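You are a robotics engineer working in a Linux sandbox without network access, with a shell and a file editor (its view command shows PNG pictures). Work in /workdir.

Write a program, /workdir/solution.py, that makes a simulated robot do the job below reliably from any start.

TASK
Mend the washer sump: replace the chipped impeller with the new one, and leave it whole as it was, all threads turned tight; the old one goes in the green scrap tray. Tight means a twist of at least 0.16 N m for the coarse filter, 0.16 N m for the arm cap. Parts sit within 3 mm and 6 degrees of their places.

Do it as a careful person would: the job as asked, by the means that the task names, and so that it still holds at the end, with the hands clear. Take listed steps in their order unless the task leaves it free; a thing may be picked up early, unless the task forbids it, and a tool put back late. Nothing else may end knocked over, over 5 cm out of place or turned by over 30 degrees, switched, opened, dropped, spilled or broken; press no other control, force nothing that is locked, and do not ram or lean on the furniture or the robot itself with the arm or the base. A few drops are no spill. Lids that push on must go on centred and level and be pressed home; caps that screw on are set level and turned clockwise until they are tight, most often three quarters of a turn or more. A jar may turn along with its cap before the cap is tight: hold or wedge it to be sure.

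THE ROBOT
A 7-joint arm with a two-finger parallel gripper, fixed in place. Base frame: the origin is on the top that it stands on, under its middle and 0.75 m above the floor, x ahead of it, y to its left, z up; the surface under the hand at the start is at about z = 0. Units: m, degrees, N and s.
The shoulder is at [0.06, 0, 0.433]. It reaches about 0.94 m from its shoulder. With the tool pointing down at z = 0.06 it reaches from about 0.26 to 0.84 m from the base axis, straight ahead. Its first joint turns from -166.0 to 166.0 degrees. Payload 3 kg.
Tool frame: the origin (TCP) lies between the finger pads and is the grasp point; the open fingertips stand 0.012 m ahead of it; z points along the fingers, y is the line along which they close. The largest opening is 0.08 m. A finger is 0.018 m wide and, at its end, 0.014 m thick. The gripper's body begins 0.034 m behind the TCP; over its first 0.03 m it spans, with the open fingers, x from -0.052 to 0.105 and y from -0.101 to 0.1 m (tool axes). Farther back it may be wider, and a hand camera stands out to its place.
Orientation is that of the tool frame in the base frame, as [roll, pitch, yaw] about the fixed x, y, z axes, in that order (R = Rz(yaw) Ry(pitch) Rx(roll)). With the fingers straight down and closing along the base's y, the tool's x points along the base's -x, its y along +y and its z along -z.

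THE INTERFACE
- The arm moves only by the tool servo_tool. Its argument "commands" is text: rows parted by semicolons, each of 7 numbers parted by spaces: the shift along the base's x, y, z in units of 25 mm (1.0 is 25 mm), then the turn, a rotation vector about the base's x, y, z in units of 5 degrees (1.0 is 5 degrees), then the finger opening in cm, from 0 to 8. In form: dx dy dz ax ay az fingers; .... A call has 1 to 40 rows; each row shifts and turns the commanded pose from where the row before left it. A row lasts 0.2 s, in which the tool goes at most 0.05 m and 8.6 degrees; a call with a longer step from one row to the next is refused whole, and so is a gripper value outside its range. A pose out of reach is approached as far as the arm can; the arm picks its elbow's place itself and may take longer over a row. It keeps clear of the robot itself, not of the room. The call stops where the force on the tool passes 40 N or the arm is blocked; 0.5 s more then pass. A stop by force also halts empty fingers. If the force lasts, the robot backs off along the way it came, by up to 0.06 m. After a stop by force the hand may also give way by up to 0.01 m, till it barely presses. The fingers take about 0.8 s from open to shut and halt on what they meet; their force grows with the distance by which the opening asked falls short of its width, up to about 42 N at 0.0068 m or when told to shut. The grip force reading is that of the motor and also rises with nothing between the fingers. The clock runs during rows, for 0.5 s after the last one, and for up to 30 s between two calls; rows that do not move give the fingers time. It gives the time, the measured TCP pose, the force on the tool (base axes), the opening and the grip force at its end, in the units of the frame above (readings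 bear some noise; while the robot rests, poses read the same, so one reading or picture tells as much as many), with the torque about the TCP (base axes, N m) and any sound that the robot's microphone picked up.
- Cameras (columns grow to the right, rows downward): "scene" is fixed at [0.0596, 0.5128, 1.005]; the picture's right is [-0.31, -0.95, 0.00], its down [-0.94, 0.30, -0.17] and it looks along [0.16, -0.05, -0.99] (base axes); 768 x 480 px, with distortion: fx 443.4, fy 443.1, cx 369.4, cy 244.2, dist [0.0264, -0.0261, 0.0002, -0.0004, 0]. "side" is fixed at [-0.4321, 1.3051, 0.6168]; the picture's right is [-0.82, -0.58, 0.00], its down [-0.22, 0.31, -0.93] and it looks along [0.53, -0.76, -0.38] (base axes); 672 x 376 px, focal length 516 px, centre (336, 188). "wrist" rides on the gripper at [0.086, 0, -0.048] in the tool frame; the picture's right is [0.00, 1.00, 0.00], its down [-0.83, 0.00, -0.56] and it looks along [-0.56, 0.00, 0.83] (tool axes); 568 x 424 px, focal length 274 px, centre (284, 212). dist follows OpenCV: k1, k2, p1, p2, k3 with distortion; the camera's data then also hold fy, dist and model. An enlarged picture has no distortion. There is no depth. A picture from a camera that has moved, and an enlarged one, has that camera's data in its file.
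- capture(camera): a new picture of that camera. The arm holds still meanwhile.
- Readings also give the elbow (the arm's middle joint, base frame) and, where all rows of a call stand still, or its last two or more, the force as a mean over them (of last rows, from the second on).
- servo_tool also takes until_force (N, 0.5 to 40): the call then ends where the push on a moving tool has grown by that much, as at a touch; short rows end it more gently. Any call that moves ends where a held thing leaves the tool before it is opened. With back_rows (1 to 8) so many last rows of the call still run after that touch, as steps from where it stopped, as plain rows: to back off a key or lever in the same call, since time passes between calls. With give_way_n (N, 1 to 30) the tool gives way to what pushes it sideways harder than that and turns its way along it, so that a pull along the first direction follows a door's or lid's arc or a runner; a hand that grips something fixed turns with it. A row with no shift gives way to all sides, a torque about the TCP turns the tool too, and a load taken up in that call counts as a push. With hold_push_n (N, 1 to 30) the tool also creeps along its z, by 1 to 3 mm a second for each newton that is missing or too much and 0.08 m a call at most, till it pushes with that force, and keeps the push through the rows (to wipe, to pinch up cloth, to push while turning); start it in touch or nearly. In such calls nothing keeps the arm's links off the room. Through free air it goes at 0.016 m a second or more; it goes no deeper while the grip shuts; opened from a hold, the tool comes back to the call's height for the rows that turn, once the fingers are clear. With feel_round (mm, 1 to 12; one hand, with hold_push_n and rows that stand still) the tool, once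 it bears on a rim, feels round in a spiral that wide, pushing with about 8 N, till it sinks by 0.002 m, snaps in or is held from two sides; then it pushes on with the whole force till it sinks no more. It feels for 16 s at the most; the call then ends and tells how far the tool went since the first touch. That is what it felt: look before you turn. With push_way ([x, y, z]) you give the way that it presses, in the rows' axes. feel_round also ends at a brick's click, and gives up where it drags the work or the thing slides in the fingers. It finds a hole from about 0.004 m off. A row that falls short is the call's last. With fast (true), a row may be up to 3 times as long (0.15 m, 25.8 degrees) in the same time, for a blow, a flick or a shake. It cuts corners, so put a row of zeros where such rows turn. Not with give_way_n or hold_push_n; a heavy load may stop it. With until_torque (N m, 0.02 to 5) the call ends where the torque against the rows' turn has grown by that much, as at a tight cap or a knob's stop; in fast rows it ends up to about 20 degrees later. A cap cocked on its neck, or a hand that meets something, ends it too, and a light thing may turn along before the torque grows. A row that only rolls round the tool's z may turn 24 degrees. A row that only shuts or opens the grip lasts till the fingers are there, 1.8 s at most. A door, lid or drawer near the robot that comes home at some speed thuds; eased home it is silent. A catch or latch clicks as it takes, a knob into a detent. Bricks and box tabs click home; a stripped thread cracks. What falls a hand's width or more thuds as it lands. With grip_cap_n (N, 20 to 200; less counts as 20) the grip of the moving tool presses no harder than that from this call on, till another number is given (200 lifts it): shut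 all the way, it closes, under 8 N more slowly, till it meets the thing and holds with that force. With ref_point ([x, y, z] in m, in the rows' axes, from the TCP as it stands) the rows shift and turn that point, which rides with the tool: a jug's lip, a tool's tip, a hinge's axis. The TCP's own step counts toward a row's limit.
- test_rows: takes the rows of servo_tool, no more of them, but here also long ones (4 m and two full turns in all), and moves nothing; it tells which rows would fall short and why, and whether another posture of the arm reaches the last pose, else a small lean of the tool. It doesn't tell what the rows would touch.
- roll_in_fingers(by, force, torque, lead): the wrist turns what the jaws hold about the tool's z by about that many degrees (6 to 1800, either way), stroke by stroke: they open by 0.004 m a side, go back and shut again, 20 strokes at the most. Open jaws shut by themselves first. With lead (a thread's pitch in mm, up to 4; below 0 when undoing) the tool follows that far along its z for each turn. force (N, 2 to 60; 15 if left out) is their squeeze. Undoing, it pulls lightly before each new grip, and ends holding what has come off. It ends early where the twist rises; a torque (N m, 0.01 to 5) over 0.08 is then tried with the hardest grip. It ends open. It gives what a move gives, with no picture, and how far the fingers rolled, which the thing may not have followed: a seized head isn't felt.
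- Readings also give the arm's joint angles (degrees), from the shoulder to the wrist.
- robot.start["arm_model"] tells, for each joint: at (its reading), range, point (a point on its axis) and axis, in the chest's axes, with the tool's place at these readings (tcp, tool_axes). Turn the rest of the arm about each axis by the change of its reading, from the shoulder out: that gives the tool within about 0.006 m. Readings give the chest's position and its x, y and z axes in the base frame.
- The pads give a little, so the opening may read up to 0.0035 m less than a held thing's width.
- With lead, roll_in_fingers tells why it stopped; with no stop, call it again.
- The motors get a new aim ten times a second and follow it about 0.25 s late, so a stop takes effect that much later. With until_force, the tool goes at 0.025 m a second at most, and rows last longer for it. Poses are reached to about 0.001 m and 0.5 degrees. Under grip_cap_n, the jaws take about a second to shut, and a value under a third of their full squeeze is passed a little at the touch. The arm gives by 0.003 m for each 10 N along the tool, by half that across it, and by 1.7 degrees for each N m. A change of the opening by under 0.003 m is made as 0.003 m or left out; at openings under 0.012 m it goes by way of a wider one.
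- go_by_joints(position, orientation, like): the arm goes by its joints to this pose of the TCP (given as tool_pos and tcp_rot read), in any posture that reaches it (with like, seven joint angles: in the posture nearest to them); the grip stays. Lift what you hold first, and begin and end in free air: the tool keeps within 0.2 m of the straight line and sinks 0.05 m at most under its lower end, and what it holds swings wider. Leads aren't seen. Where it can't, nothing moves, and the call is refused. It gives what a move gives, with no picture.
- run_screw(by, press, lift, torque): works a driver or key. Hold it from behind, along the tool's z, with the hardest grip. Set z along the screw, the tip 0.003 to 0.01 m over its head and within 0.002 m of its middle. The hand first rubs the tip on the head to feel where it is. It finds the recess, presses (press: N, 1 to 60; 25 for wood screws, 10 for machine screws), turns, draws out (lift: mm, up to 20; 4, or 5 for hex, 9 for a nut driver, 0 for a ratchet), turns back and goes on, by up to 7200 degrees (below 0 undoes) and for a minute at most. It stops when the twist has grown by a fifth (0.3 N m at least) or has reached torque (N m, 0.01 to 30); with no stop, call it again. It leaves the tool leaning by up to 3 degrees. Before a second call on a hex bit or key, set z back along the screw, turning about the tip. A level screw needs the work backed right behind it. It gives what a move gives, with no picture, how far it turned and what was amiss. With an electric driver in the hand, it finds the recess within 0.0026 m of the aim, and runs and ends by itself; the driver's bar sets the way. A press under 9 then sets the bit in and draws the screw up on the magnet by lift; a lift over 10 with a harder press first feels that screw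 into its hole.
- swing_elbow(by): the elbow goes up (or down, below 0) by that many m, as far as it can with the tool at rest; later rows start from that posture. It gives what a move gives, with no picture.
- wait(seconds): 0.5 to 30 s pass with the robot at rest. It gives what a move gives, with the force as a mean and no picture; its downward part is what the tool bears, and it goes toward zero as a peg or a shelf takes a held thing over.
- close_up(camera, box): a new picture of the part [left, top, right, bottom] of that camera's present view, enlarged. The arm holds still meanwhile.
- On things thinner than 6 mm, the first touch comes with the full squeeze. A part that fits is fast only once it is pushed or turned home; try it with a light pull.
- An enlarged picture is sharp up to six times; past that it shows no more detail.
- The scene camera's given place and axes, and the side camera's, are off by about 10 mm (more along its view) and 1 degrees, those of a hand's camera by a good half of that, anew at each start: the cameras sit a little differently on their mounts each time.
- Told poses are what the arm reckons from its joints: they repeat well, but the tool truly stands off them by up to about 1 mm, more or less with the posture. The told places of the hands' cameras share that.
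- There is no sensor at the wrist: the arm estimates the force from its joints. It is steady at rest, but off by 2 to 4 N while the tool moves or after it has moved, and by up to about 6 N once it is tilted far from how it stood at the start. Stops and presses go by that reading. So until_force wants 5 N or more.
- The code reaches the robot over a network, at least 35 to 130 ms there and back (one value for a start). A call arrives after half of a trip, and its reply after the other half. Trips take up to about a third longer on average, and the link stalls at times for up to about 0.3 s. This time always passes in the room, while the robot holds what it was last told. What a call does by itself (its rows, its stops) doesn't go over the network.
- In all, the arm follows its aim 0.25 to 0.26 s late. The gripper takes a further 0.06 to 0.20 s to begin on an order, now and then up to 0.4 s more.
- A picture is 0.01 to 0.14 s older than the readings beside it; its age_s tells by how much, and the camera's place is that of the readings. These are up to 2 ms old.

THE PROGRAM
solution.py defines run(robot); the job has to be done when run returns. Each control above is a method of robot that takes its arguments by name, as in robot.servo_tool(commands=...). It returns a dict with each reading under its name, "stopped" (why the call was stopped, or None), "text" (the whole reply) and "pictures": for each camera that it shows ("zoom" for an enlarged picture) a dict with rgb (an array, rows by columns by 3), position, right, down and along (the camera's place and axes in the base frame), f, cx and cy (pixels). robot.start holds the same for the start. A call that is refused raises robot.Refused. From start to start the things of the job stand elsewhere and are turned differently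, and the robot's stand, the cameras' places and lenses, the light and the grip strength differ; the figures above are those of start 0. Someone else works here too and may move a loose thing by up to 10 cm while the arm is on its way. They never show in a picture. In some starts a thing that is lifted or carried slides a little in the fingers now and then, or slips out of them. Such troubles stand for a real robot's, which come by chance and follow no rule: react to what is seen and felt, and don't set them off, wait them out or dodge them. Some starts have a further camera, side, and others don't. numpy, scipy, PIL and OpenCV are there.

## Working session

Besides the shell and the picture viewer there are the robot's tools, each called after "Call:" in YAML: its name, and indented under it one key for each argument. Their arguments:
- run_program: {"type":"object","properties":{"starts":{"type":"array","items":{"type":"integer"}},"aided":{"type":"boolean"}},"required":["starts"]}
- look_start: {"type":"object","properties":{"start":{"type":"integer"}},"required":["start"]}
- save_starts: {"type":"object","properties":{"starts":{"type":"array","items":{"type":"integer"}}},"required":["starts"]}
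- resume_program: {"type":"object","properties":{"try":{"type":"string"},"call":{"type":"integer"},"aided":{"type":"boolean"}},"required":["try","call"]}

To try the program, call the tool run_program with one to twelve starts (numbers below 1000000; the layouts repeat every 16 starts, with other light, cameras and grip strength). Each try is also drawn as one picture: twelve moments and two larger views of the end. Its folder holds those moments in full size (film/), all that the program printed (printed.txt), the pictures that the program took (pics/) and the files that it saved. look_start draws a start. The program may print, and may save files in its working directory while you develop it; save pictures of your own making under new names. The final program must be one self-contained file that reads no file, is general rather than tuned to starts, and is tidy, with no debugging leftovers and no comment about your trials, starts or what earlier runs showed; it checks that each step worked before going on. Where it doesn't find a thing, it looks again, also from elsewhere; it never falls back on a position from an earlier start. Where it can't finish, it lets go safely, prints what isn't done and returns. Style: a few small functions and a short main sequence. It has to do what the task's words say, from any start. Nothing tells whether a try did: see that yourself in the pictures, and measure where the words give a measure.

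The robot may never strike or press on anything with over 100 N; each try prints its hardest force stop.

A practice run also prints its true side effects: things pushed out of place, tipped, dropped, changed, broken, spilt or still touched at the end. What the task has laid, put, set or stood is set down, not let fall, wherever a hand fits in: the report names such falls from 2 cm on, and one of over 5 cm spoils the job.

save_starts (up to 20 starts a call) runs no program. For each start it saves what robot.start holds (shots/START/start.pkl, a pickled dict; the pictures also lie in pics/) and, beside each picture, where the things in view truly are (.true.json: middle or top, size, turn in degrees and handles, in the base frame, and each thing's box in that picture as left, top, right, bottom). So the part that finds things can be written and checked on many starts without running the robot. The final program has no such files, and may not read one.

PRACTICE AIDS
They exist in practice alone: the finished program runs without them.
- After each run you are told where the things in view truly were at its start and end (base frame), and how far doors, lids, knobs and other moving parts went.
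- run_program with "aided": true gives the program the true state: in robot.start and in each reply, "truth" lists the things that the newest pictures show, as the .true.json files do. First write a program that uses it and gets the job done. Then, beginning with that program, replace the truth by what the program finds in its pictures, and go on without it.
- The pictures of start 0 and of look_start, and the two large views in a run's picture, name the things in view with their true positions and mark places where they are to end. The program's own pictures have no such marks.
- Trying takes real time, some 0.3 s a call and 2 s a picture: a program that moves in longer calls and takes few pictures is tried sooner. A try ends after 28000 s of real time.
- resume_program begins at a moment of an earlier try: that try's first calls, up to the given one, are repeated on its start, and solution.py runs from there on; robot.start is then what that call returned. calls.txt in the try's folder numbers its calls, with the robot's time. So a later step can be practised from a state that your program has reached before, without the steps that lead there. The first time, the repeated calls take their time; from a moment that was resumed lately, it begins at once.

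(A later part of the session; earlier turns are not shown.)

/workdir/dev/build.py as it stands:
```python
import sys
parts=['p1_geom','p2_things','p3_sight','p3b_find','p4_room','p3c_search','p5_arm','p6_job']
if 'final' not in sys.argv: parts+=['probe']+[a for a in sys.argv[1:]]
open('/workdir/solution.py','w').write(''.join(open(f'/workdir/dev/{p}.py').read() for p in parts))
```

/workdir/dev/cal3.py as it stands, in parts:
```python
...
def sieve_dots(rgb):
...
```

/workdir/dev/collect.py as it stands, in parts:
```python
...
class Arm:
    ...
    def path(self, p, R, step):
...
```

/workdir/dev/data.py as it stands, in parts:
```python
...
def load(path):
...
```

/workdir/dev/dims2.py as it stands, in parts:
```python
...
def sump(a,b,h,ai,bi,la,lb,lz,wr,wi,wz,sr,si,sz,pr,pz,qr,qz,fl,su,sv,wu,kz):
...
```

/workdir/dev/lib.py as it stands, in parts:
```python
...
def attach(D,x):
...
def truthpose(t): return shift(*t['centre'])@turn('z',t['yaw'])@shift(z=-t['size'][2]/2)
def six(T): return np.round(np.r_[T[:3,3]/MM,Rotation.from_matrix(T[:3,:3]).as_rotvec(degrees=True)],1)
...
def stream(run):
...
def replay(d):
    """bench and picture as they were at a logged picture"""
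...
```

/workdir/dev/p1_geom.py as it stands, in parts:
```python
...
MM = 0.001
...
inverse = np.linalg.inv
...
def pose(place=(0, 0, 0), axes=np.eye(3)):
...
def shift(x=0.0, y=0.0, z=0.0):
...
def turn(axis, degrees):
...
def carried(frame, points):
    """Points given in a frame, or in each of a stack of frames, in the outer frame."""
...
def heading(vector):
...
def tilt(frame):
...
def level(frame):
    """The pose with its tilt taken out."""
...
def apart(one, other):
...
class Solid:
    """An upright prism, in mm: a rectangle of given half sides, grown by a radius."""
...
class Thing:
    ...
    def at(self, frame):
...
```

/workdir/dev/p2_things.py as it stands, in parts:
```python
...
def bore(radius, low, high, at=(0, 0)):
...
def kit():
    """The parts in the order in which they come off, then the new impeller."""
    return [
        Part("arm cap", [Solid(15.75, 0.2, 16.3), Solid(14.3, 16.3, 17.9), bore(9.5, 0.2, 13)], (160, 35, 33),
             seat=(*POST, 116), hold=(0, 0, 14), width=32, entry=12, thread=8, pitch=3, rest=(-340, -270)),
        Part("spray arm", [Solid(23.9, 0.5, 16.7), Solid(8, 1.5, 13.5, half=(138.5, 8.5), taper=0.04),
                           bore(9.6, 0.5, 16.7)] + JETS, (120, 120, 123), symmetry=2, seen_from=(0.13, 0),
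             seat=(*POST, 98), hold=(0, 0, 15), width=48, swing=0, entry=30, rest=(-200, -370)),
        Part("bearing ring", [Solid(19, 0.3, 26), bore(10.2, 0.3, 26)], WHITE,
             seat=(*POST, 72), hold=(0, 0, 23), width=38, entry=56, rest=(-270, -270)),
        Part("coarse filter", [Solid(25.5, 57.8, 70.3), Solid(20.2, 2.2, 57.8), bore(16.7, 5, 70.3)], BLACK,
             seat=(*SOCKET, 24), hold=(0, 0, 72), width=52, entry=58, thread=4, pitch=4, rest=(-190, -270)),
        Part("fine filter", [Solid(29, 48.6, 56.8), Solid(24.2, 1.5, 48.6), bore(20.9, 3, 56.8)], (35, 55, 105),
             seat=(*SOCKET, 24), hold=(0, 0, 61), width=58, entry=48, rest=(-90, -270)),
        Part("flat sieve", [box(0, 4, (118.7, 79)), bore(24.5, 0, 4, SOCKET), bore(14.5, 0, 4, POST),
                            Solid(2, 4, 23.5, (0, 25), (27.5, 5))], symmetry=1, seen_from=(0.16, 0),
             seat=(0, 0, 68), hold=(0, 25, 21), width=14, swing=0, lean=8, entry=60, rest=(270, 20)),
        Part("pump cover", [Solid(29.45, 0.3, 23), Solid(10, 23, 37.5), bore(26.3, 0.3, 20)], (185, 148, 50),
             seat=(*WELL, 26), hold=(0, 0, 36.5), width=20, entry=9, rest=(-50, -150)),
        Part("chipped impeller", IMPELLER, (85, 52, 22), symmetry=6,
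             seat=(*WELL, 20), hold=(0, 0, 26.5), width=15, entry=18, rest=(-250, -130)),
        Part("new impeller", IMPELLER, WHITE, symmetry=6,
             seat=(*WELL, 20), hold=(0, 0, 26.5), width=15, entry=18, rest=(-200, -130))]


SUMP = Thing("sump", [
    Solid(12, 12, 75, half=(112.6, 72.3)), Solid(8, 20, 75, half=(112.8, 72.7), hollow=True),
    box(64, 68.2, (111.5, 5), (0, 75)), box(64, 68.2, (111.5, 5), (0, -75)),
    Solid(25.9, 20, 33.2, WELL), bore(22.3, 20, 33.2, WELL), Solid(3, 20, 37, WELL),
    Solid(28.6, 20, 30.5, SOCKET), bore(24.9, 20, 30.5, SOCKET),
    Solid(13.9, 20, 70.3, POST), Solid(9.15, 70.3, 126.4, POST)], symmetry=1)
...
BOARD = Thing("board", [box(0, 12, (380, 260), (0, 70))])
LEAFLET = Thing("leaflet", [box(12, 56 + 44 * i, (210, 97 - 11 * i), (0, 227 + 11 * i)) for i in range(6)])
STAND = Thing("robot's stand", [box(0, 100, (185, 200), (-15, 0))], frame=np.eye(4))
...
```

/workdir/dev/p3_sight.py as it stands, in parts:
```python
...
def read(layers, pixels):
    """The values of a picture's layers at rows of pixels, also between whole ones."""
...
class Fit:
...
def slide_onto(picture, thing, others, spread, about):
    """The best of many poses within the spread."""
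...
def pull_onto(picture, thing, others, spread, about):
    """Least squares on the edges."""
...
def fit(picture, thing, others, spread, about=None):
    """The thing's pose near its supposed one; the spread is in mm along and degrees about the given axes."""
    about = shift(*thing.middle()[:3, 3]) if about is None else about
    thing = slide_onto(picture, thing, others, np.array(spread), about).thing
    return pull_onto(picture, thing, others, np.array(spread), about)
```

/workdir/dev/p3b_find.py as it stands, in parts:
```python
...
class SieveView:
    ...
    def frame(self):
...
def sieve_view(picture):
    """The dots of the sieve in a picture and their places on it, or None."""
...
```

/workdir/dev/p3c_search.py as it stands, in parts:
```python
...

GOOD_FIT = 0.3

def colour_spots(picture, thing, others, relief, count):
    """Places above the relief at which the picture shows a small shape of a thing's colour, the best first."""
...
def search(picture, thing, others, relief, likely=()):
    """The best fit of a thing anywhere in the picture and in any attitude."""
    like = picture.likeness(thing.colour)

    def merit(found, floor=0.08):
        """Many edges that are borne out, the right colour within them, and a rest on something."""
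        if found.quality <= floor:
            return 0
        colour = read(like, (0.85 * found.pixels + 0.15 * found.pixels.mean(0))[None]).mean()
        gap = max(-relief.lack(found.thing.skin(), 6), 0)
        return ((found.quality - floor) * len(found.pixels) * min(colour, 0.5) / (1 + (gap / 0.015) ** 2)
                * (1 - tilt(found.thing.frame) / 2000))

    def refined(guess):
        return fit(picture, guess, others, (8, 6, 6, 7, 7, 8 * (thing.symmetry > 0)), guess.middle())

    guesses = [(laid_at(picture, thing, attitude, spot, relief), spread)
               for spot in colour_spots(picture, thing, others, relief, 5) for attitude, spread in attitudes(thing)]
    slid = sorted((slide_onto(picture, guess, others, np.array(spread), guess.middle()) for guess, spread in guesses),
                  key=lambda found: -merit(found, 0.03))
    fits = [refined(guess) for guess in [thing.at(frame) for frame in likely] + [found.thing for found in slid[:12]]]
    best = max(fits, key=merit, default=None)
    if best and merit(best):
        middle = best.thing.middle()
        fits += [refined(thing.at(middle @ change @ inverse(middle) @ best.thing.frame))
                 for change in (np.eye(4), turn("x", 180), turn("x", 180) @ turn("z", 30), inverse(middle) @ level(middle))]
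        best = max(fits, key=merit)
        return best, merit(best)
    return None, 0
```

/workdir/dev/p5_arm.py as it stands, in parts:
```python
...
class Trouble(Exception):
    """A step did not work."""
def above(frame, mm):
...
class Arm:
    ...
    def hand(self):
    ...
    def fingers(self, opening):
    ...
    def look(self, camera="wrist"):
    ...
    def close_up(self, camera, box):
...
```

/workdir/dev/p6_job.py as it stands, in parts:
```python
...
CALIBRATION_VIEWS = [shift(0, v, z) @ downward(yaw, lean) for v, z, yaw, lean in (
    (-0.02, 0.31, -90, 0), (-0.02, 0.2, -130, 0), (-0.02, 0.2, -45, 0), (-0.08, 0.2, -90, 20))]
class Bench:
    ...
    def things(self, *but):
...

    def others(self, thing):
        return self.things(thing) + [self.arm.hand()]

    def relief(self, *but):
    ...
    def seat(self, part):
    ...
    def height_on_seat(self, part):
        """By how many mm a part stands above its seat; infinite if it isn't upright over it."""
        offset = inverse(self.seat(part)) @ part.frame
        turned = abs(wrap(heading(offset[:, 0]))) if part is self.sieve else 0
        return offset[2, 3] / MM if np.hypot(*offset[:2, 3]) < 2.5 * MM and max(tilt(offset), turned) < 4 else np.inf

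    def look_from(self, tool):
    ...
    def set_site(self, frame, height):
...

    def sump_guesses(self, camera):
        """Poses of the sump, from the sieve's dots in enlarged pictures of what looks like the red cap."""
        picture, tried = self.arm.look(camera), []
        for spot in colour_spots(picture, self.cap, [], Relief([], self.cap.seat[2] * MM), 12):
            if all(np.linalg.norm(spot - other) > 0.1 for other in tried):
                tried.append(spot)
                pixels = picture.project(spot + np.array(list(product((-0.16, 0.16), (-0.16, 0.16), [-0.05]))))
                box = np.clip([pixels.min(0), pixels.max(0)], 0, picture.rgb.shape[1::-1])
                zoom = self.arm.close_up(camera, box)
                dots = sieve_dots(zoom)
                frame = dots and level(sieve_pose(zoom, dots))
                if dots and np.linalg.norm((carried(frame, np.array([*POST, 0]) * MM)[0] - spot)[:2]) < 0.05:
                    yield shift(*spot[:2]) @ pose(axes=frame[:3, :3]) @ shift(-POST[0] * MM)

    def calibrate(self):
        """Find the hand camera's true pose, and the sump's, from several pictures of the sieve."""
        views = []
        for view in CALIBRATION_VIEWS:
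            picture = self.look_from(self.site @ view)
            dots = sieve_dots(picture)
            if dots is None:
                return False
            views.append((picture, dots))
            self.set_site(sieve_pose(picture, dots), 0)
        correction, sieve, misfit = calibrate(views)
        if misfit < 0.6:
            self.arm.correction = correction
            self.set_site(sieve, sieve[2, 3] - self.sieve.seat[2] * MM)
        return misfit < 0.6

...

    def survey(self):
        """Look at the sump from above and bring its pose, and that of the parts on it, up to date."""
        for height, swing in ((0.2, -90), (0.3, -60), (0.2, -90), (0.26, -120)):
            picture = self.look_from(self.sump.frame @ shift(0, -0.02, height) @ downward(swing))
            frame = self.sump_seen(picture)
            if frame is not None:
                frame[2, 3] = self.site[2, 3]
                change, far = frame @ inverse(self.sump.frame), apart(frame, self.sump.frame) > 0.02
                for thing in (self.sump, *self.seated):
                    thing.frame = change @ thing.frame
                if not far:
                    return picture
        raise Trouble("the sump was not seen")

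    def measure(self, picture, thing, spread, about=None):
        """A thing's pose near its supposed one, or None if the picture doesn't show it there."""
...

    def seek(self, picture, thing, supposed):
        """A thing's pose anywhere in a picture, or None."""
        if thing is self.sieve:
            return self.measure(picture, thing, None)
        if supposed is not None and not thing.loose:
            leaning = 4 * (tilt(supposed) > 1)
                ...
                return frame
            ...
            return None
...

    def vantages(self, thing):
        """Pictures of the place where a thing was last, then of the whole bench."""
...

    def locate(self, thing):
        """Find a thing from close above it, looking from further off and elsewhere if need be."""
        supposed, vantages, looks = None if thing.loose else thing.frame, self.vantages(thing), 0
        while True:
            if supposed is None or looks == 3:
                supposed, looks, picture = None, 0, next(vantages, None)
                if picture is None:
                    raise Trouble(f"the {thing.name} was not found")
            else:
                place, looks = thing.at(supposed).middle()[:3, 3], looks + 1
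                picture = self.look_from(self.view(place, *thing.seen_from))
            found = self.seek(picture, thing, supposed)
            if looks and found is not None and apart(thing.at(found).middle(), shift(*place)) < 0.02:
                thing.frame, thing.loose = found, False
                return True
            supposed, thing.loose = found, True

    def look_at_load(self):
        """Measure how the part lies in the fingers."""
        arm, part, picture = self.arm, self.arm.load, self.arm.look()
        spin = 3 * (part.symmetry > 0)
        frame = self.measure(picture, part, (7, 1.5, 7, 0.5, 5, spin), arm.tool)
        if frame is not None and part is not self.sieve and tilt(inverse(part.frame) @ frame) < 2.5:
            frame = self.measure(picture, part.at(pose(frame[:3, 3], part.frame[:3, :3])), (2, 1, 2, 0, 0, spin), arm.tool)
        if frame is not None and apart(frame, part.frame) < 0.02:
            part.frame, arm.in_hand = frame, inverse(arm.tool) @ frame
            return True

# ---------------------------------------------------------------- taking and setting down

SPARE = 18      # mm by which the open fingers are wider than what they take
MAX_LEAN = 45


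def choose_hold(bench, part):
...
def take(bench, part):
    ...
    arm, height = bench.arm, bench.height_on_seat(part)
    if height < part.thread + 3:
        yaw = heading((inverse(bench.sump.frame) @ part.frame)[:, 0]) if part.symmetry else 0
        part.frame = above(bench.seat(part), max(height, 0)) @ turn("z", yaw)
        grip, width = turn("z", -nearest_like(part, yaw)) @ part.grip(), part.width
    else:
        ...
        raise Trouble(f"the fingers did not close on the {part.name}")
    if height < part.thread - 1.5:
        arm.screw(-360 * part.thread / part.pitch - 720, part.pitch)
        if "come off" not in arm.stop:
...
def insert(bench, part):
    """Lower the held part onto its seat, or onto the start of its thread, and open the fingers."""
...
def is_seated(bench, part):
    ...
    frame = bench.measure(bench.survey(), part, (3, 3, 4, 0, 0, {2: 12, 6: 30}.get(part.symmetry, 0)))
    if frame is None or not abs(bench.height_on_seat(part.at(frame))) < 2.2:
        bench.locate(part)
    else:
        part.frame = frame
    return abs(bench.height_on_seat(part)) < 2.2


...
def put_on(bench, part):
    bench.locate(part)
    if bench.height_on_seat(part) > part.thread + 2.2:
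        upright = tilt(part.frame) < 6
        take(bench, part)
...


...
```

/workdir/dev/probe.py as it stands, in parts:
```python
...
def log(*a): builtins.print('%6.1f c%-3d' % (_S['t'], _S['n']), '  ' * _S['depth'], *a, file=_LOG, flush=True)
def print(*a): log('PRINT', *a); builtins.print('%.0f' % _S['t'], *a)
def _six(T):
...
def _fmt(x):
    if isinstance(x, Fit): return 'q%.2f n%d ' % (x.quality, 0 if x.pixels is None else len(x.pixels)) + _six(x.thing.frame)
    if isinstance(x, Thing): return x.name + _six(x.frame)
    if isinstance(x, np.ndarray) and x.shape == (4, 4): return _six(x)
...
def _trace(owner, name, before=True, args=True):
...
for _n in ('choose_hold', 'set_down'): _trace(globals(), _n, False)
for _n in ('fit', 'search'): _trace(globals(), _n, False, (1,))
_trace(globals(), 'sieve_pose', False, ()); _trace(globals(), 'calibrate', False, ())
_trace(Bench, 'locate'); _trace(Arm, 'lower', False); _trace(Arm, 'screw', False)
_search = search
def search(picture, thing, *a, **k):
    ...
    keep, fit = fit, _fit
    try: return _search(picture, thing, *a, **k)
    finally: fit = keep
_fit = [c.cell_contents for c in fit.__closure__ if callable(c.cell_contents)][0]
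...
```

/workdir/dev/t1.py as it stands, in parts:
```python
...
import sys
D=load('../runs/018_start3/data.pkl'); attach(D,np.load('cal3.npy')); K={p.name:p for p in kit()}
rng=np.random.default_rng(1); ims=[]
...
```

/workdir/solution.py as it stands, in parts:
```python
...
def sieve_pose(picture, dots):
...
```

View /workdir/pics/v.png

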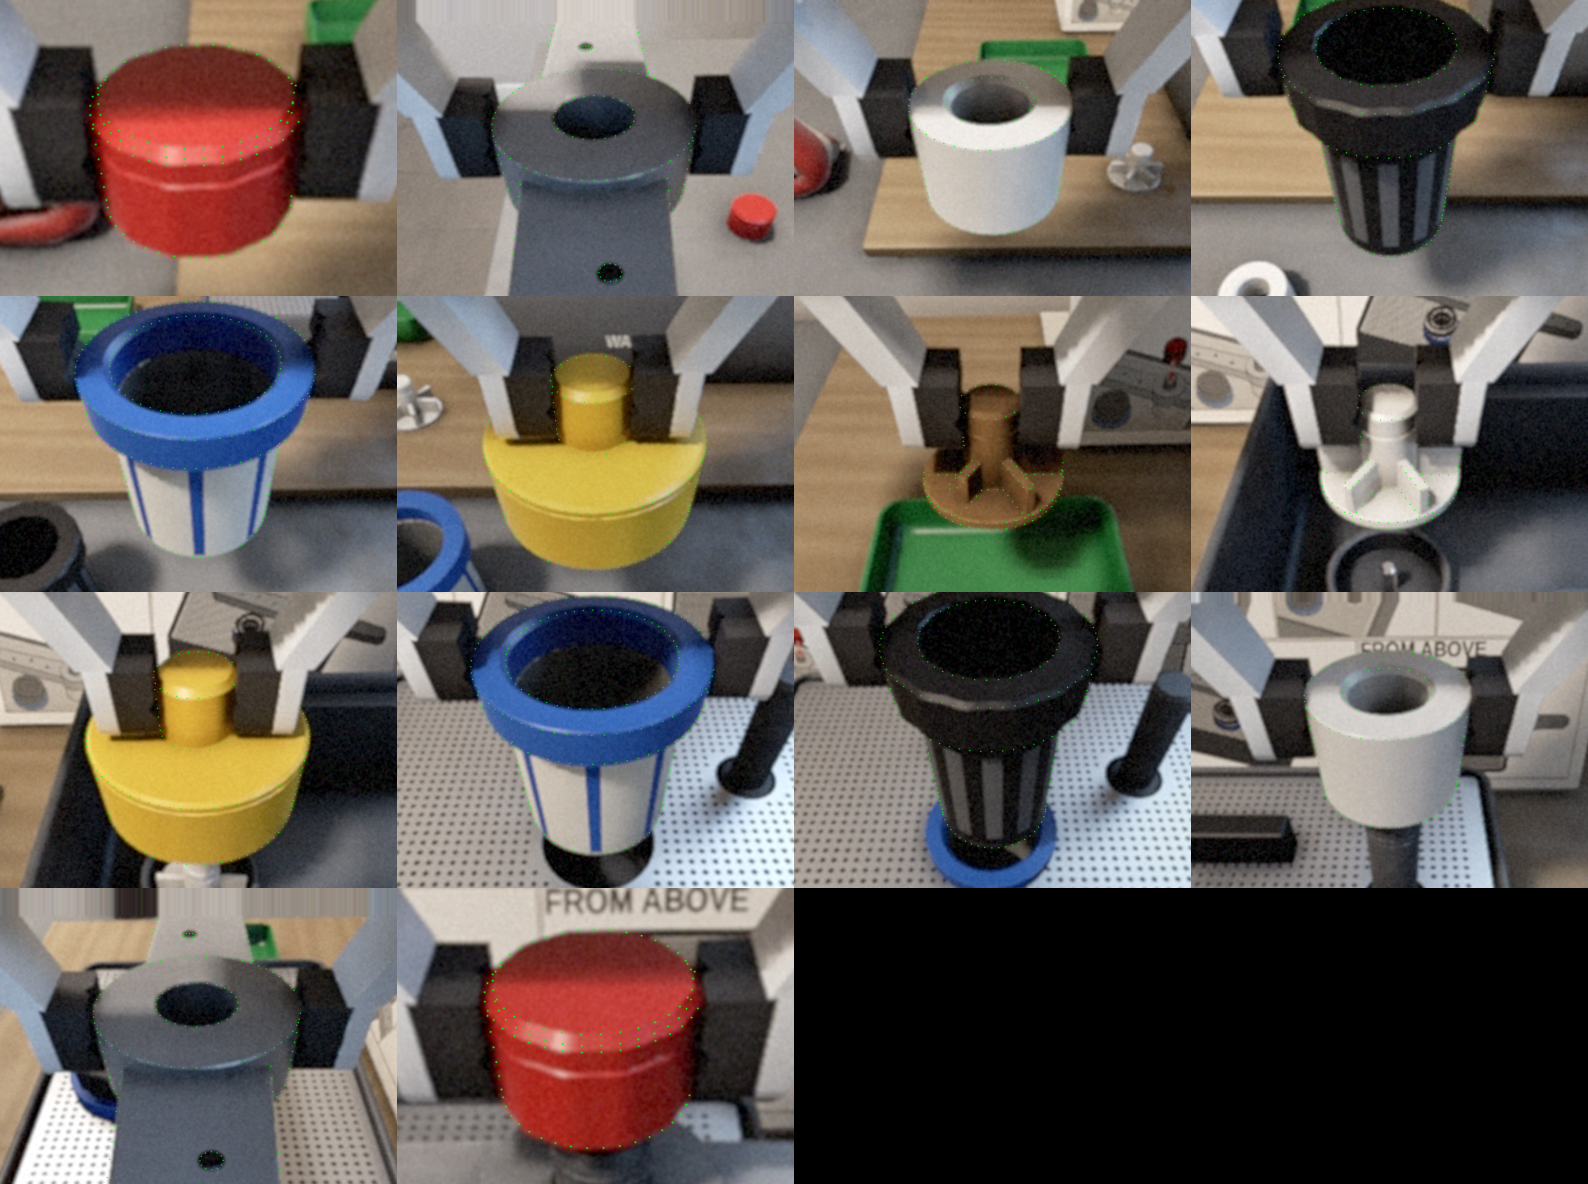

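```bash
cd /workdir/dev && cat > t12.py <<'EOF'
from lib import *
D=load('../runs/018_start3/data.pkl'); attach(D,np.load('cal3.npy')); K={p.name:p for p in kit()}
S=stream('020'); b,pp=replay(S[18]); extra=dict(pic=pp,T=b.T,width=b.arm.width*MM,tool=b.arm.tool)
for sol in ([Solid(15.6,.2,12.8),Solid(15.8,12.8,16.6),Solid(14.6,16.6,17.9)],[Solid(15.5,.2,12.6),Solid(15.6,12.6,17.2)],[Solid(15.6,.2,17.2)],[Solid(15.5,.2,12),Solid(15.6,12,17)],[Solid(15.6,.2,11.5),Solid(15.6,11.5,16.8)]):
    p=replace(K['arm cap'],solids=sol+[bore(9.5,.2,11)]); print([(s.radius,s.low,s.high) for s in sol])
    for d in (D[10],D[125],extra,D[11],D[13],D[15],D[126],D[0]):
        T=truthpose(d['T']['arm cap']); H=hand(d['width']/MM,d['tool']); out=[]
        for tl in (0,8):
            F=fit(d['pic'],p.at(T),[H],(4,4,4,tl,tl,0),shift(*T[:3,3]+[0,0,.009])@pose(axes=d['tool'][:3,:3])); f=F.thing
            e=six(inverse(d['tool'])@shift(*d['tool'][:3,3]-T[:3,3])@f.frame@pose(axes=T[:3,:3].T@d['tool'][:3,:3])); out.append(f'{F.quality:.2f} {e[:5]}')
        print('   ',*out)
EOF
python3 t12.py
```

```text
[(15.6, 0.2, 12.8), (15.8, 12.8, 16.6), (14.6, 16.6, 17.9)]
    0.26 [-0.3  0.9 -0.8  0.  -0. ] 0.28 [-1.   0.7 -0.5  0.6 -0.9]
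    0.32 [-0.8  0.1 -0.2  0.  -0. ] 0.33 [-1.3  0.1 -0.1  0.3 -0.8]
    0.22 [ 0.1  0.6 -1.5  0.  -0. ] 0.25 [-0.7  0.5 -1.1  0.5 -1.1]
    0.35 [ 0.4 -0.1 -1.7 -0.  -0. ] 0.37 [-0.1  0.2 -1.5 -2.2 -3.2]
    0.33 [ 0.7  0.  -2.5 -0.  -0. ] 0.36 [ 0.  -0.1 -2.2  0.8 -3.7]
    0.26 [ 0.1 -0.1 -0.7 -0.   0. ] 0.34 [ 1.1 -0.  -1.3 -0.3  7.2]
    0.24 [-0.3  0.2 -1.   0.   0. ] 0.32 [ 0.7 -0.1 -1.6  2.2  6.7]
    0.41 [-0.7 -0.1  0.9  0.  -0. ] 0.41 [-0.9 -0.5  1.3  2.4  1.6]
[(15.5, 0.2, 12.6), (15.6, 12.6, 17.2)]
    0.33 [ 0.3  0.7 -1.1 -0.  -0. ] 0.34 [-0.8  0.8 -0.6  0.3 -1.5]
    0.35 [-0.4 -0.  -0.4 -0.  -0. ] 0.36 [-1.2  0.1 -0.2  0.2 -1.6]
    0.26 [ 0.6  0.6 -1.7  0.  -0. ] 0.29 [-0.4  0.4 -1.3  0.7 -1.5]
    0.38 [ 0.7 -0.1 -1.6 -0.  -0. ] 0.38 [ 0.3 -0.1 -1.3 -0.2 -0.7]
    0.36 [ 1.   0.  -2.2 -0.  -0. ] 0.36 [ 0.   0.2 -1.4 -0.6 -1.6]
    0.32 [-6.7  0.1  6.8  0.   0. ] 0.28 [-0.2 -0.1 -1.1 -0.4 -9. ]
    0.27 [-5.8  1.2  4.2  0.   0. ] 0.38 [ 1.  -0.  -1.6  1.6  8.1]
    0.40 [-1.9 -0.4  3.2  0.   0. ] 0.39 [-1.1 -0.6  2.1  2.5  1.4]
[(15.6, 0.2, 17.2)]
    0.36 [-0.3  0.7 -0.9 -0.  -0. ] 0.36 [-1.3  0.8 -0.3  0.1 -2.1]
    0.34 [-3.2  0.4  2.1 -0.   0. ] 0.41 [-1.6  0.   0.   0.1 -2.2]
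    0.27 [ 0.3  0.4 -1.6  0.  -0. ] 0.32 [-1.   0.5 -1.   0.4 -2.2]
    0.45 [ 0.2 -0.1 -1.1 -0.  -0. ] 0.45 [-0.  -0.1 -1.  -0.  -0.7]
    0.42 [ 0.5  0.  -1.7 -0.  -0. ] 0.43 [-0.2  0.1 -1.3 -0.3 -1.4]
    0.43 [ 0.1 -0.1 -0.3 -0.  -0. ] 0.44 [-0.1  0.1 -0.1 -0.9 -0.4]
    0.42 [-0.4  0.2 -0.4  0.  -0. ] 0.44 [-0.9  0.1 -0.2  0.6 -1.7]
    0.43 [-1.4 -0.3  2.7  0.   0. ] 0.43 [-1.  -0.7  1.9  3.4  0.8]
[(15.5, 0.2, 12), (15.6, 12, 17)]
    0.36 [ 0.2  0.7 -1.4  0.   0. ] 0.31 [-0.6  0.7 -0.9  0.7 -1.5]
    0.32 [ 0.1 -0.  -1.1  0.   0. ] 0.33 [-0.9  0.1 -0.5  0.2 -1.7]
    0.25 [ 0.7  0.6 -2.1  0.   0. ] 0.27 [-0.3  0.3 -1.5  0.8 -1.6]
    0.39 [ 0.6 -0.1 -1.7 -0.  -0. ] 0.39 [ 0.4 -0.1 -1.6 -0.2 -0.3]
    0.36 [ 0.8  0.  -2.2 -0.  -0. ] 0.36 [ 0.2  0.2 -1.8 -0.6 -1.1]
    0.36 [ 0.7 -0.  -1.1 -0.  -0. ] 0.29 [-0.1 -0.1 -1.4 -0.4 -9.1]
    0.29 [ 0.1  0.2 -1.1  0.  -0. ] 0.36 [ 1.2 -0.1 -1.9  2.   9. ]
    0.39 [-1.6 -0.3  2.7  0.   0. ] 0.38 [-1.  -0.7  1.8  3.3  1.5]
[(15.6, 0.2, 11.5), (15.6, 11.5, 16.8)]
    0.34 [ 0.4  0.7 -1.6  0.  -0. ] 0.31 [-0.7  0.7 -1.   0.5 -1.8]
    0.35 [-0.1 -0.1 -0.8 -0.  -0. ] 0.36 [-0.9 -0.  -0.7  0.3 -1.9]
    0.26 [ 0.8  0.4 -2.3  0.  -0. ] 0.31 [-3.4  0.9  0.1  1.5 -8. ]
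    0.40 [ 0.4 -0.1 -1.7 -0.  -0. ] 0.40 [ 0.3 -0.1 -1.6 -0.1 -0.3]
    0.38 [ 0.8 -0.  -2.4 -0.  -0. ] 0.38 [ 0.2  0.  -2.  -0.2 -1. ]
    0.39 [ 0.4 -0.  -0.9 -0.  -0. ] 0.33 [-0.6 -0.  -1.1 -0.7 -9.4]
    0.35 [-0.1  0.2 -1.1  0.  -0. ] 0.29 [ 0.8 -0.  -1.8  1.6  5.4]
    0.39 [-1.6 -0.3  2.6  0.   0. ] 0.39 [-0.9 -0.5  1.5  2.8  1. ]
```

```bash
cd /workdir/dev && python3 - <<'EOF'
s=open('p2_things.py').read()
s=s.replace("[Solid(15.75, 0.2, 16.3), Solid(14.3, 16.3, 17.9), bore(9.5, 0.2, 13)]","[Solid(15.6, 0.2, 11.7), Solid(15.6, 11.7, 17), bore(9.5, 0.2, 11)]")
open('p2_things.py','w').write(s)
s=open('p3_sight.py').read()
s=s.replace('''    thing = slide_onto(picture, thing, others, np.array(spread), about).thing
    return pull_onto(picture, thing, others, np.array(spread), about)
''','''    starts = thing, slide_onto(picture, thing, others, np.array(spread), about).thing
    return max((pull_onto(picture, start, others, np.array(spread), about) for start in starts),
               key=lambda found: found.quality)
''')
open('p3_sight.py','w').write(s)
EOF
cat > t13.py <<'EOF'
from lib import *
D=load('../runs/018_start3/data.pkl'); attach(D,np.load('cal3.npy')); P=kit(); names=[p.name for p in P]
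F0=shift(.4716,.0191,0.0005)@turn('z',-135); fixed=[STAND,BOARD.at(F0),LEAFLET.at(F0),SUMP.at(F0)]
for p in P: p.frame=F0@shift(*np.multiply(p.seat,MM))
def go(d,p,on):
    o=fixed+[q for q in on if q is not p]+[hand(d['width']/MM,d['tool'])]
    F=fit(d['pic'],p,o,(3,3,4,0,0,{2:12,6:30}.get(p.symmetry,0))); return '%s %.2f n%d %s'%(p.name[:6],F.quality,0 if F.pixels is None else len(F.pixels),six(inverse(p.frame)@F.thing.frame)[:3])
for i,d in enumerate(D):
    kind,_,name=d['tag'].partition(' ')
    if d['zoom'] or kind not in('without','fitted'): continue
    k=min(names.index(name),7); tl=six(inverse(F0)@d['tool'])[:3].astype(int)
    if kind=='without':
        on=P[k+1:8]; out=['ABSENT '+go(d,P[k],on)] if k!=5 else []
        if on and k!=4: out+=['PRESENT '+go(d,on[0],on)]
    else: on=P[k:8]; out=['PRESENT '+go(d,P[k],on)] if k!=5 else []
    if k>=5 and not(kind=='fitted' and k==5):
        F=fit(d['pic'],fixed[3],fixed[:3]+on+[hand(d['width']/MM,d['tool'])],(8,8,0,0,0,3)); out+=['SUMP %.2f %s'%(F.quality,six(inverse(F0)@F.thing.frame)[[0,1,5]])]
    print(i,tl,*out,sep=' | ')
EOF
python3 t13.py
```

```text
17 | [  0 -29 201] | ABSENT arm ca 0.05 n65 [ 0.4 -7.1 -5.9] | PRESENT spray  0.44 n354 [-0.1 -0.5  0.5]
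19 | [  0 -29 201] | ABSENT arm ca 0.09 n87 [ 6.4 -1.2 -0.3] | PRESENT spray  0.41 n329 [-0.1 -0.3  0.7]
21 | [  0 -30 201] | ABSENT arm ca 0.17 n63 [ 3.2 -1.3 -2.5] | PRESENT spray  0.38 n241 [-0.3 -0.1  1. ]
30 | [  1 -29 201] | ABSENT spray  0.05 n346 [-1.4  2.3 -2. ] | PRESENT bearin 0.46 n91 [ 1.3 -0.6 -1. ]
31 | [  0 -29 201] | ABSENT spray  0.06 n318 [-2.8 -2.4 -5.3] | PRESENT bearin 0.42 n94 [ 0.4 -0.  -0.8]
32 | [  0 -29 201] | ABSENT spray  0.08 n243 [-0.6  0.5  3.5] | PRESENT bearin 0.33 n85 [-0.7 -0.8 -0.5]
40 | [  0 -29 199] | ABSENT bearin 0.12 n85 [5.  2.3 0.2] | PRESENT coarse 0.45 n136 [ 1.1  0.1 -1.2]
42 | [  0 -29 200] | ABSENT bearin 0.04 n85 [0.8 2.4 8.8] | PRESENT coarse 0.45 n132 [ 0.1  0.7 -0.8]
44 | [  0 -29 199] | ABSENT bearin 0.13 n57 [-4.3 -0.2 -6.7] | PRESENT coarse 0.45 n134 [-0.8  0.4 -0.7]
53 | [  0 -30 201] | ABSENT coarse 0.31 n136 [-8.4 -3.   6.1] | PRESENT fine f 0.45 n155 [ 0.9 -0.1 -0.1]
54 | [  0 -29 201] | ABSENT coarse 0.34 n133 [ 0.3 -7.9  5.9] | PRESENT fine f 0.45 n154 [ 0.6  0.8 -1. ]
55 | [  0 -30 201] | ABSENT coarse 0.36 n135 [ 8.7 -1.8  5.8] | PRESENT fine f 0.46 n154 [-0.2  0.5 -1. ]
63 | [  0 -30 201] | ABSENT fine f 0.09 n138 [ 5.  -1.  -1.5]
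64 | [  0 -30 201] | ABSENT fine f 0.11 n135 [ 0.8  5.7 -4.2]
65 | [  0 -30 200] | ABSENT fine f 0.11 n125 [-4.8  1.2 -7.8]
73 | [  0 -30 200] | PRESENT pump c 0.44 n145 [-0.1 -0.5  0.7] | SUMP 0.31 [ 0.2 -0.5  0.1]
74 | [  0 -30 201] | PRESENT pump c 0.48 n162 [ 0.7 -0.6  1.9] | SUMP 0.30 [0.3 0.  0. ]
75 | [ -1 -30 200] | PRESENT pump c 0.44 n161 [ 0.6 -0.3  2.2] | SUMP 0.24 [ 0.   1.  -1.1]
83 | [  0 -29 199] | ABSENT pump c 0.11 n112 [  2.8   5.  -10.7] | PRESENT chippe 0.27 n163 [-0.  -0.6  1.3] | SUMP 0.32 [ 0.1 -0.5  0.1]
84 | [  0 -29 199] | ABSENT pump c 0.14 n159 [ 2.   2.8 -3. ] | PRESENT chippe 0.24 n127 [-0.1  0.5  0.2] | SUMP 0.32 [-0.2 -0.1  0. ]
85 | [  0 -30 199] | ABSENT pump c 0.11 n160 [-0.2  2.6 -1.5] | PRESENT chippe 0.21 n114 [-0.9  0.2  0.2] | SUMP 0.24 [-0.1 -0.2  0. ]
93 | [  1 -30 200] | ABSENT chippe 0.10 n164 [4.  2.1 7.2] | SUMP 0.32 [ 0.1 -0.6  0.1]
97 | [  1 -29 199] | ABSENT chippe 0.02 n143 [-3.3  0.2  6. ] | SUMP 0.31 [ 0.1  0.1 -0. ]
101 | [  1 -30 200] | ABSENT chippe 0.13 n148 [-3.2 -0.2  4.7] | SUMP 0.25 [-1.   1.3  1.1]
112 | [-69   0  98] | PRESENT chippe 0.39 n132 [ 0.5 -0.4  1.3] | SUMP 0.23 [-0.1 -0.4 -0.3]
114 | [-71   1 115] | PRESENT pump c 0.46 n165 [-0.1 -0.2  1.5] | SUMP 0.26 [-0.4 -0.2 -0. ]
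116 | [  0  25 139]
118 | [  3 -36 134] | PRESENT fine f 0.42 n158 [-0.8  0.6 -0.1]
120 | [  4 -37 144] | PRESENT coarse 0.38 n138 [ 0.2 -0.7 -0.1]
122 | [ 75   0 145] | PRESENT bearin 0.51 n94 [ 0.6 -1.  -0.5]
124 | [ 76  -2 162] | PRESENT spray  0.44 n251 [ 0.4 -1.5  1. ]
126 | [ 76  -1 181] | PRESENT arm ca 0.35 n88 [ 1.2 -1.   0.2]
```

```bash
cd /workdir/dev && python3 - <<'EOF'
s=open('p6_job.py').read()
a=s.index('    def sump_guesses'); b=s.index('    def survey')
s=s[:a]+'''    def glimpses(self):
        """Pictures that may show the sump, from the hand and in parts of the scene, with the arm swung about."""
        arm, start = self.arm, self.arm.tool
        for swing in (0, 35, -35, 70, -70):
            arm.go(above(arm.tool, (start - arm.tool)[2, 3] / MM))
            arm.go(shift(*arm.shoulder) @ turn("z", swing) @ shift(*-arm.shoulder) @ start)
            yield arm.look()
            scene = arm.look("scene")
            yield scene
            for corner in product((1, 0, 2), repeat=2):
                yield arm.close_up("scene", np.array([corner, np.add(corner, 2)]) * scene.rgb.shape[1::-1] / 4)

    def calibrate(self, glimpse):
        """Find the hand camera's true pose, and the sump's, from several pictures of the sieve."""
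        self.set_site(glimpse.frame, 0)
        views = [sieve_view(self.look_from(self.view(carried(glimpse.frame, glimpse.places).mean(0), 0.28)))]
        for tool in CALIBRATION_VIEWS:
            if views[-1]:
                self.set_site(views[-1].frame, 0)
                views.append(sieve_view(self.look_from(self.site @ tool)))
        if not all(views):
            return False
        correction, sieve, misfit = calibrate(views[1:])
        if misfit < 0.6:
            self.arm.correction = correction
            self.set_site(sieve, sieve[2, 3] - self.sieve.seat[2] * MM)
        return misfit < 0.6

    def find_sump(self):
        return any(map(self.calibrate, filter(None, map(sieve_view, self.glimpses()))))

    def sump_seen(self, picture):
        """The sump's pose by the dots of the sieve while that is on it, else by its own edges; or None."""
        if self.sieve in self.seated:
            view = sieve_view(picture)
            return view and level(view.frame @ inverse(self.sieve.frame) @ self.sump.frame)
        return self.measure(picture, self.sump, (8, 8, 0, 0, 0, 3))

'''+s[b:]
s=s.replace('''            dots = sieve_dots(picture)
            return dots and sieve_pose(picture, dots)
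        others = [other for other in self.others(None) if other.name != thing.name]
''','''            view = sieve_view(picture)
            return view and view.frame
        others = [other for other in self.others() if other.name != thing.name]
''')
s=s.replace('''    def others(self, thing):
        return self.things(thing) + [self.arm.hand()]''','''    def others(self, *but):
        return [thing for thing in self.things(*but) if not thing.loose] + [self.arm.hand()]''')
a=s.index('    def seek'); b=s.index('    def vantages')
s=s[:a]+'''    def confirm(self, picture, thing):
        """A thing's pose if the picture shows it about where it is supposed to be, else None."""
        leaning, spin = 5 * (tilt(thing.frame) > 6), 5 * (thing.symmetry > 0)
        guess = thing if leaning else thing.at(level(thing.frame))
        frame = self.measure(picture, guess, (7, 7, 2 + leaning, leaning, leaning, spin))
        return frame if frame is not None and apart(thing.at(frame).middle(), thing.middle()) < 9 * MM else None

    def seek(self, picture, thing):
        """A thing's pose anywhere in a picture, or None."""
        if thing is self.sieve:
            return self.measure(picture, thing, None)
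        likely = [self.seat(thing)] if thing in self.parts else []
        return search(picture, thing, self.others(thing), self.relief(thing, self.leaflet), likely)

'''+s[b:]
a=s.index('    def locate'); b=s.index('# ---------------------------------------------------------------- taking')
s=s[:a]+'''    def locate(self, thing):
        """Find a thing, from further off and elsewhere if need be, and measure it from close by."""
        height, swing = thing.seen_from
        guesses = (self.seek(picture, thing) for picture in self.vantages(thing))
        for guess in chain([] if thing.loose else [thing.frame], guesses):
            for more in (0, 30, -30):
                if guess is not None:
                    thing.frame, thing.loose = guess, True
                    picture = self.look_from(self.view(thing.middle()[:3, 3], height, swing + more))
                    found = self.confirm(picture, thing)
                    if found is not None:
                        thing.frame, thing.loose = found, False
                        return True
                    guess = self.seek(picture, thing)
        raise Trouble(f"the {thing.name} was not found")

    def look_at_load(self):
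        """Measure how the part lies in the fingers."""
        arm, part = self.arm, self.arm.load
        frame = self.measure(arm.look(), part, (7, 1.5, 7, 0, 0, 3 * (part.symmetry > 0)), arm.tool)
        if frame is not None and apart(frame, part.frame) < 0.02:
            part.frame, arm.in_hand = frame, inverse(arm.tool) @ frame
            return True


'''+s[b:]
s=s.replace('''    if height < part.thread + 3:
        yaw = heading((inverse(bench.sump.frame) @ part.frame)[:, 0]) if part.symmetry else 0
        part.frame = above(bench.seat(part), max(height, 0)) @ turn("z", yaw)
''','''    if height < part.thread + SEATED:
        yaw = heading((inverse(bench.sump.frame) @ part.frame)[:, 0]) if part.symmetry else 0
        part.frame = above(bench.seat(part), height * (height > SEATED)) @ turn("z", yaw)
''')
s=s.replace("    if height < part.thread - 1.5:\n","    if part.thread and height < part.thread + SEATED:\n")
s=s.replace("MAX_LEAN = 45\n","MAX_LEAN = 45\nSEATED = 3      # mm by which a part may seem to stand off its seat\n")
s=s.replace('''not abs(bench.height_on_seat(part.at(frame))) < 2.2''','''not abs(bench.height_on_seat(part.at(frame))) < SEATED''').replace("return abs(bench.height_on_seat(part)) < 2.2","return abs(bench.height_on_seat(part)) < SEATED").replace("> part.thread + 2.2:\n        upright","> part.thread + SEATED:\n        upright")
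s=s.replace("if part is self.sieve else 0\n        return offset","if part.symmetry == 1 else 0\n        return offset")
open('p6_job.py','w').write(s)
s=open('p3c_search.py').read()
s=s.replace("GOOD_FIT = 0.3","GOOD_FIT = 0.19")
a=s.index('    best = max(fits, key=merit, default=None)')
s=s[:a]+'''    best = max(fits, key=merit, default=Fit(thing))
    if not merit(best):
        return None
    middle = best.thing.middle()
    changes = np.eye(4), turn("x", 180), turn("x", 180) @ turn("z", 30), inverse(middle) @ level(middle)
    fits += [refined(thing.at(middle @ change @ inverse(middle) @ best.thing.frame)) for change in changes]
    best = max(fits, key=merit)
    search.last = best, merit(best)
    return best.thing.frame if best.quality > GOOD_FIT else None
'''
s=s.replace('"""The best fit of a thing anywhere in the picture and in any attitude."""','"""The pose at which a thing fits best, anywhere in the picture and in any attitude; or None."""')
s=s.replace("colour_spots(picture, thing, others, relief, 5)","colour_spots(picture, thing, others, relief, 6)")
open('p3c_search.py','w').write(s)
s=open('probe.py').read()
s=s.replace("_trace(globals(), 'sieve_pose', False, ())","_trace(globals(), 'sieve_view', False, ())")
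s=s.replace("    if isinstance(x, Thing)","    if isinstance(x, SieveView): return 'n%d ' % len(x.pixels) + _six(x.frame)\n    if isinstance(x, Thing)")
s=s.replace("for _n in ('fit', 'search'): _trace(globals(), _n, False, (1,))","_search0 = search\nfor _n in ('fit', 'search'): _trace(globals(), _n, False, (1,))")
s=s.replace("    try: return _search(picture, thing, *a, **k)\n    finally: fit = keep","    try: search.last = None; r = _search(picture, thing, *a, **k); log('   best', _fmt(search.last)); return r\n    finally: fit = keep")
open('probe.py','w').write(s)
EOF
python3 build.py && python3 -c "import sys; sys.path.insert(0,'/workdir'); import os; os.chdir('/tmp'); import solution"
```

```text
(no output)
```

Call:
run_program:
  starts: [3]
  aided: true

```text
start 3: the program ran to its end; ended at 780 s after 291 calls; force stops 0; side effects: none; picture: runs/021_start3/film.png
truly, at the start (base frame, m): new impeller middle [0.514, 0.228, 0.025], turned 162.0 degrees; flat sieve middle [0.472, 0.019, 0.08], turned -135.0 degrees; fine filter middle [0.443, 0.042, 0.053], turned -135.0 degrees; bearing ring middle [0.418, -0.035, 0.085], turned -135.0 degrees; spray arm middle [0.418, -0.035, 0.107], turned -135.0 degrees; coarse filter middle [0.443, 0.042, 0.06], turned -135.0 degrees; arm cap middle [0.418, -0.035, 0.125], turned -135.0 degrees; scrap tray top [0.666, 0.178, 0.016], turned -135.0 degrees; washer sump middle [0.472, 0.019, 0.07], turned -135.0 degrees; leaflet middle [0.632, -0.141, 0.145], turned -135.0 degrees; dishwasher sump board middle [0.521, -0.031, 0.006], turned -135.0 degrees; green scrap tray middle [0.666, 0.178, 0.023], turned -135.0 degrees
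truly, at the end (base frame, m): new impeller middle [0.523, 0.069, 0.033], turned 165.0 degrees; flat sieve middle [0.472, 0.018, 0.08], turned -136.0 degrees; fine filter middle [0.444, 0.041, 0.053], turned -135.0 degrees; bearing ring middle [0.418, -0.035, 0.085], turned -136.0 degrees; spray arm middle [0.418, -0.035, 0.107], turned -136.0 degrees; coarse filter middle [0.444, 0.042, 0.06], turned 44.0 degrees; arm cap middle [0.417, -0.034, 0.125], turned 48.0 degrees; chipped impeller middle [0.668, 0.177, 0.029], turned -135.0 degrees; scrap tray top [0.666, 0.178, 0.016], turned -135.0 degrees; washer sump middle [0.472, 0.019, 0.07], turned -135.0 degrees; dishwasher sump board middle [0.521, -0.031, 0.006], turned -135.0 degrees; leaflet middle [0.632, -0.141, 0.145], turned -135.0 degrees; green scrap tray middle [0.666, 0.178, 0.023], turned -135.0 degrees
780 The sump is mended.
```

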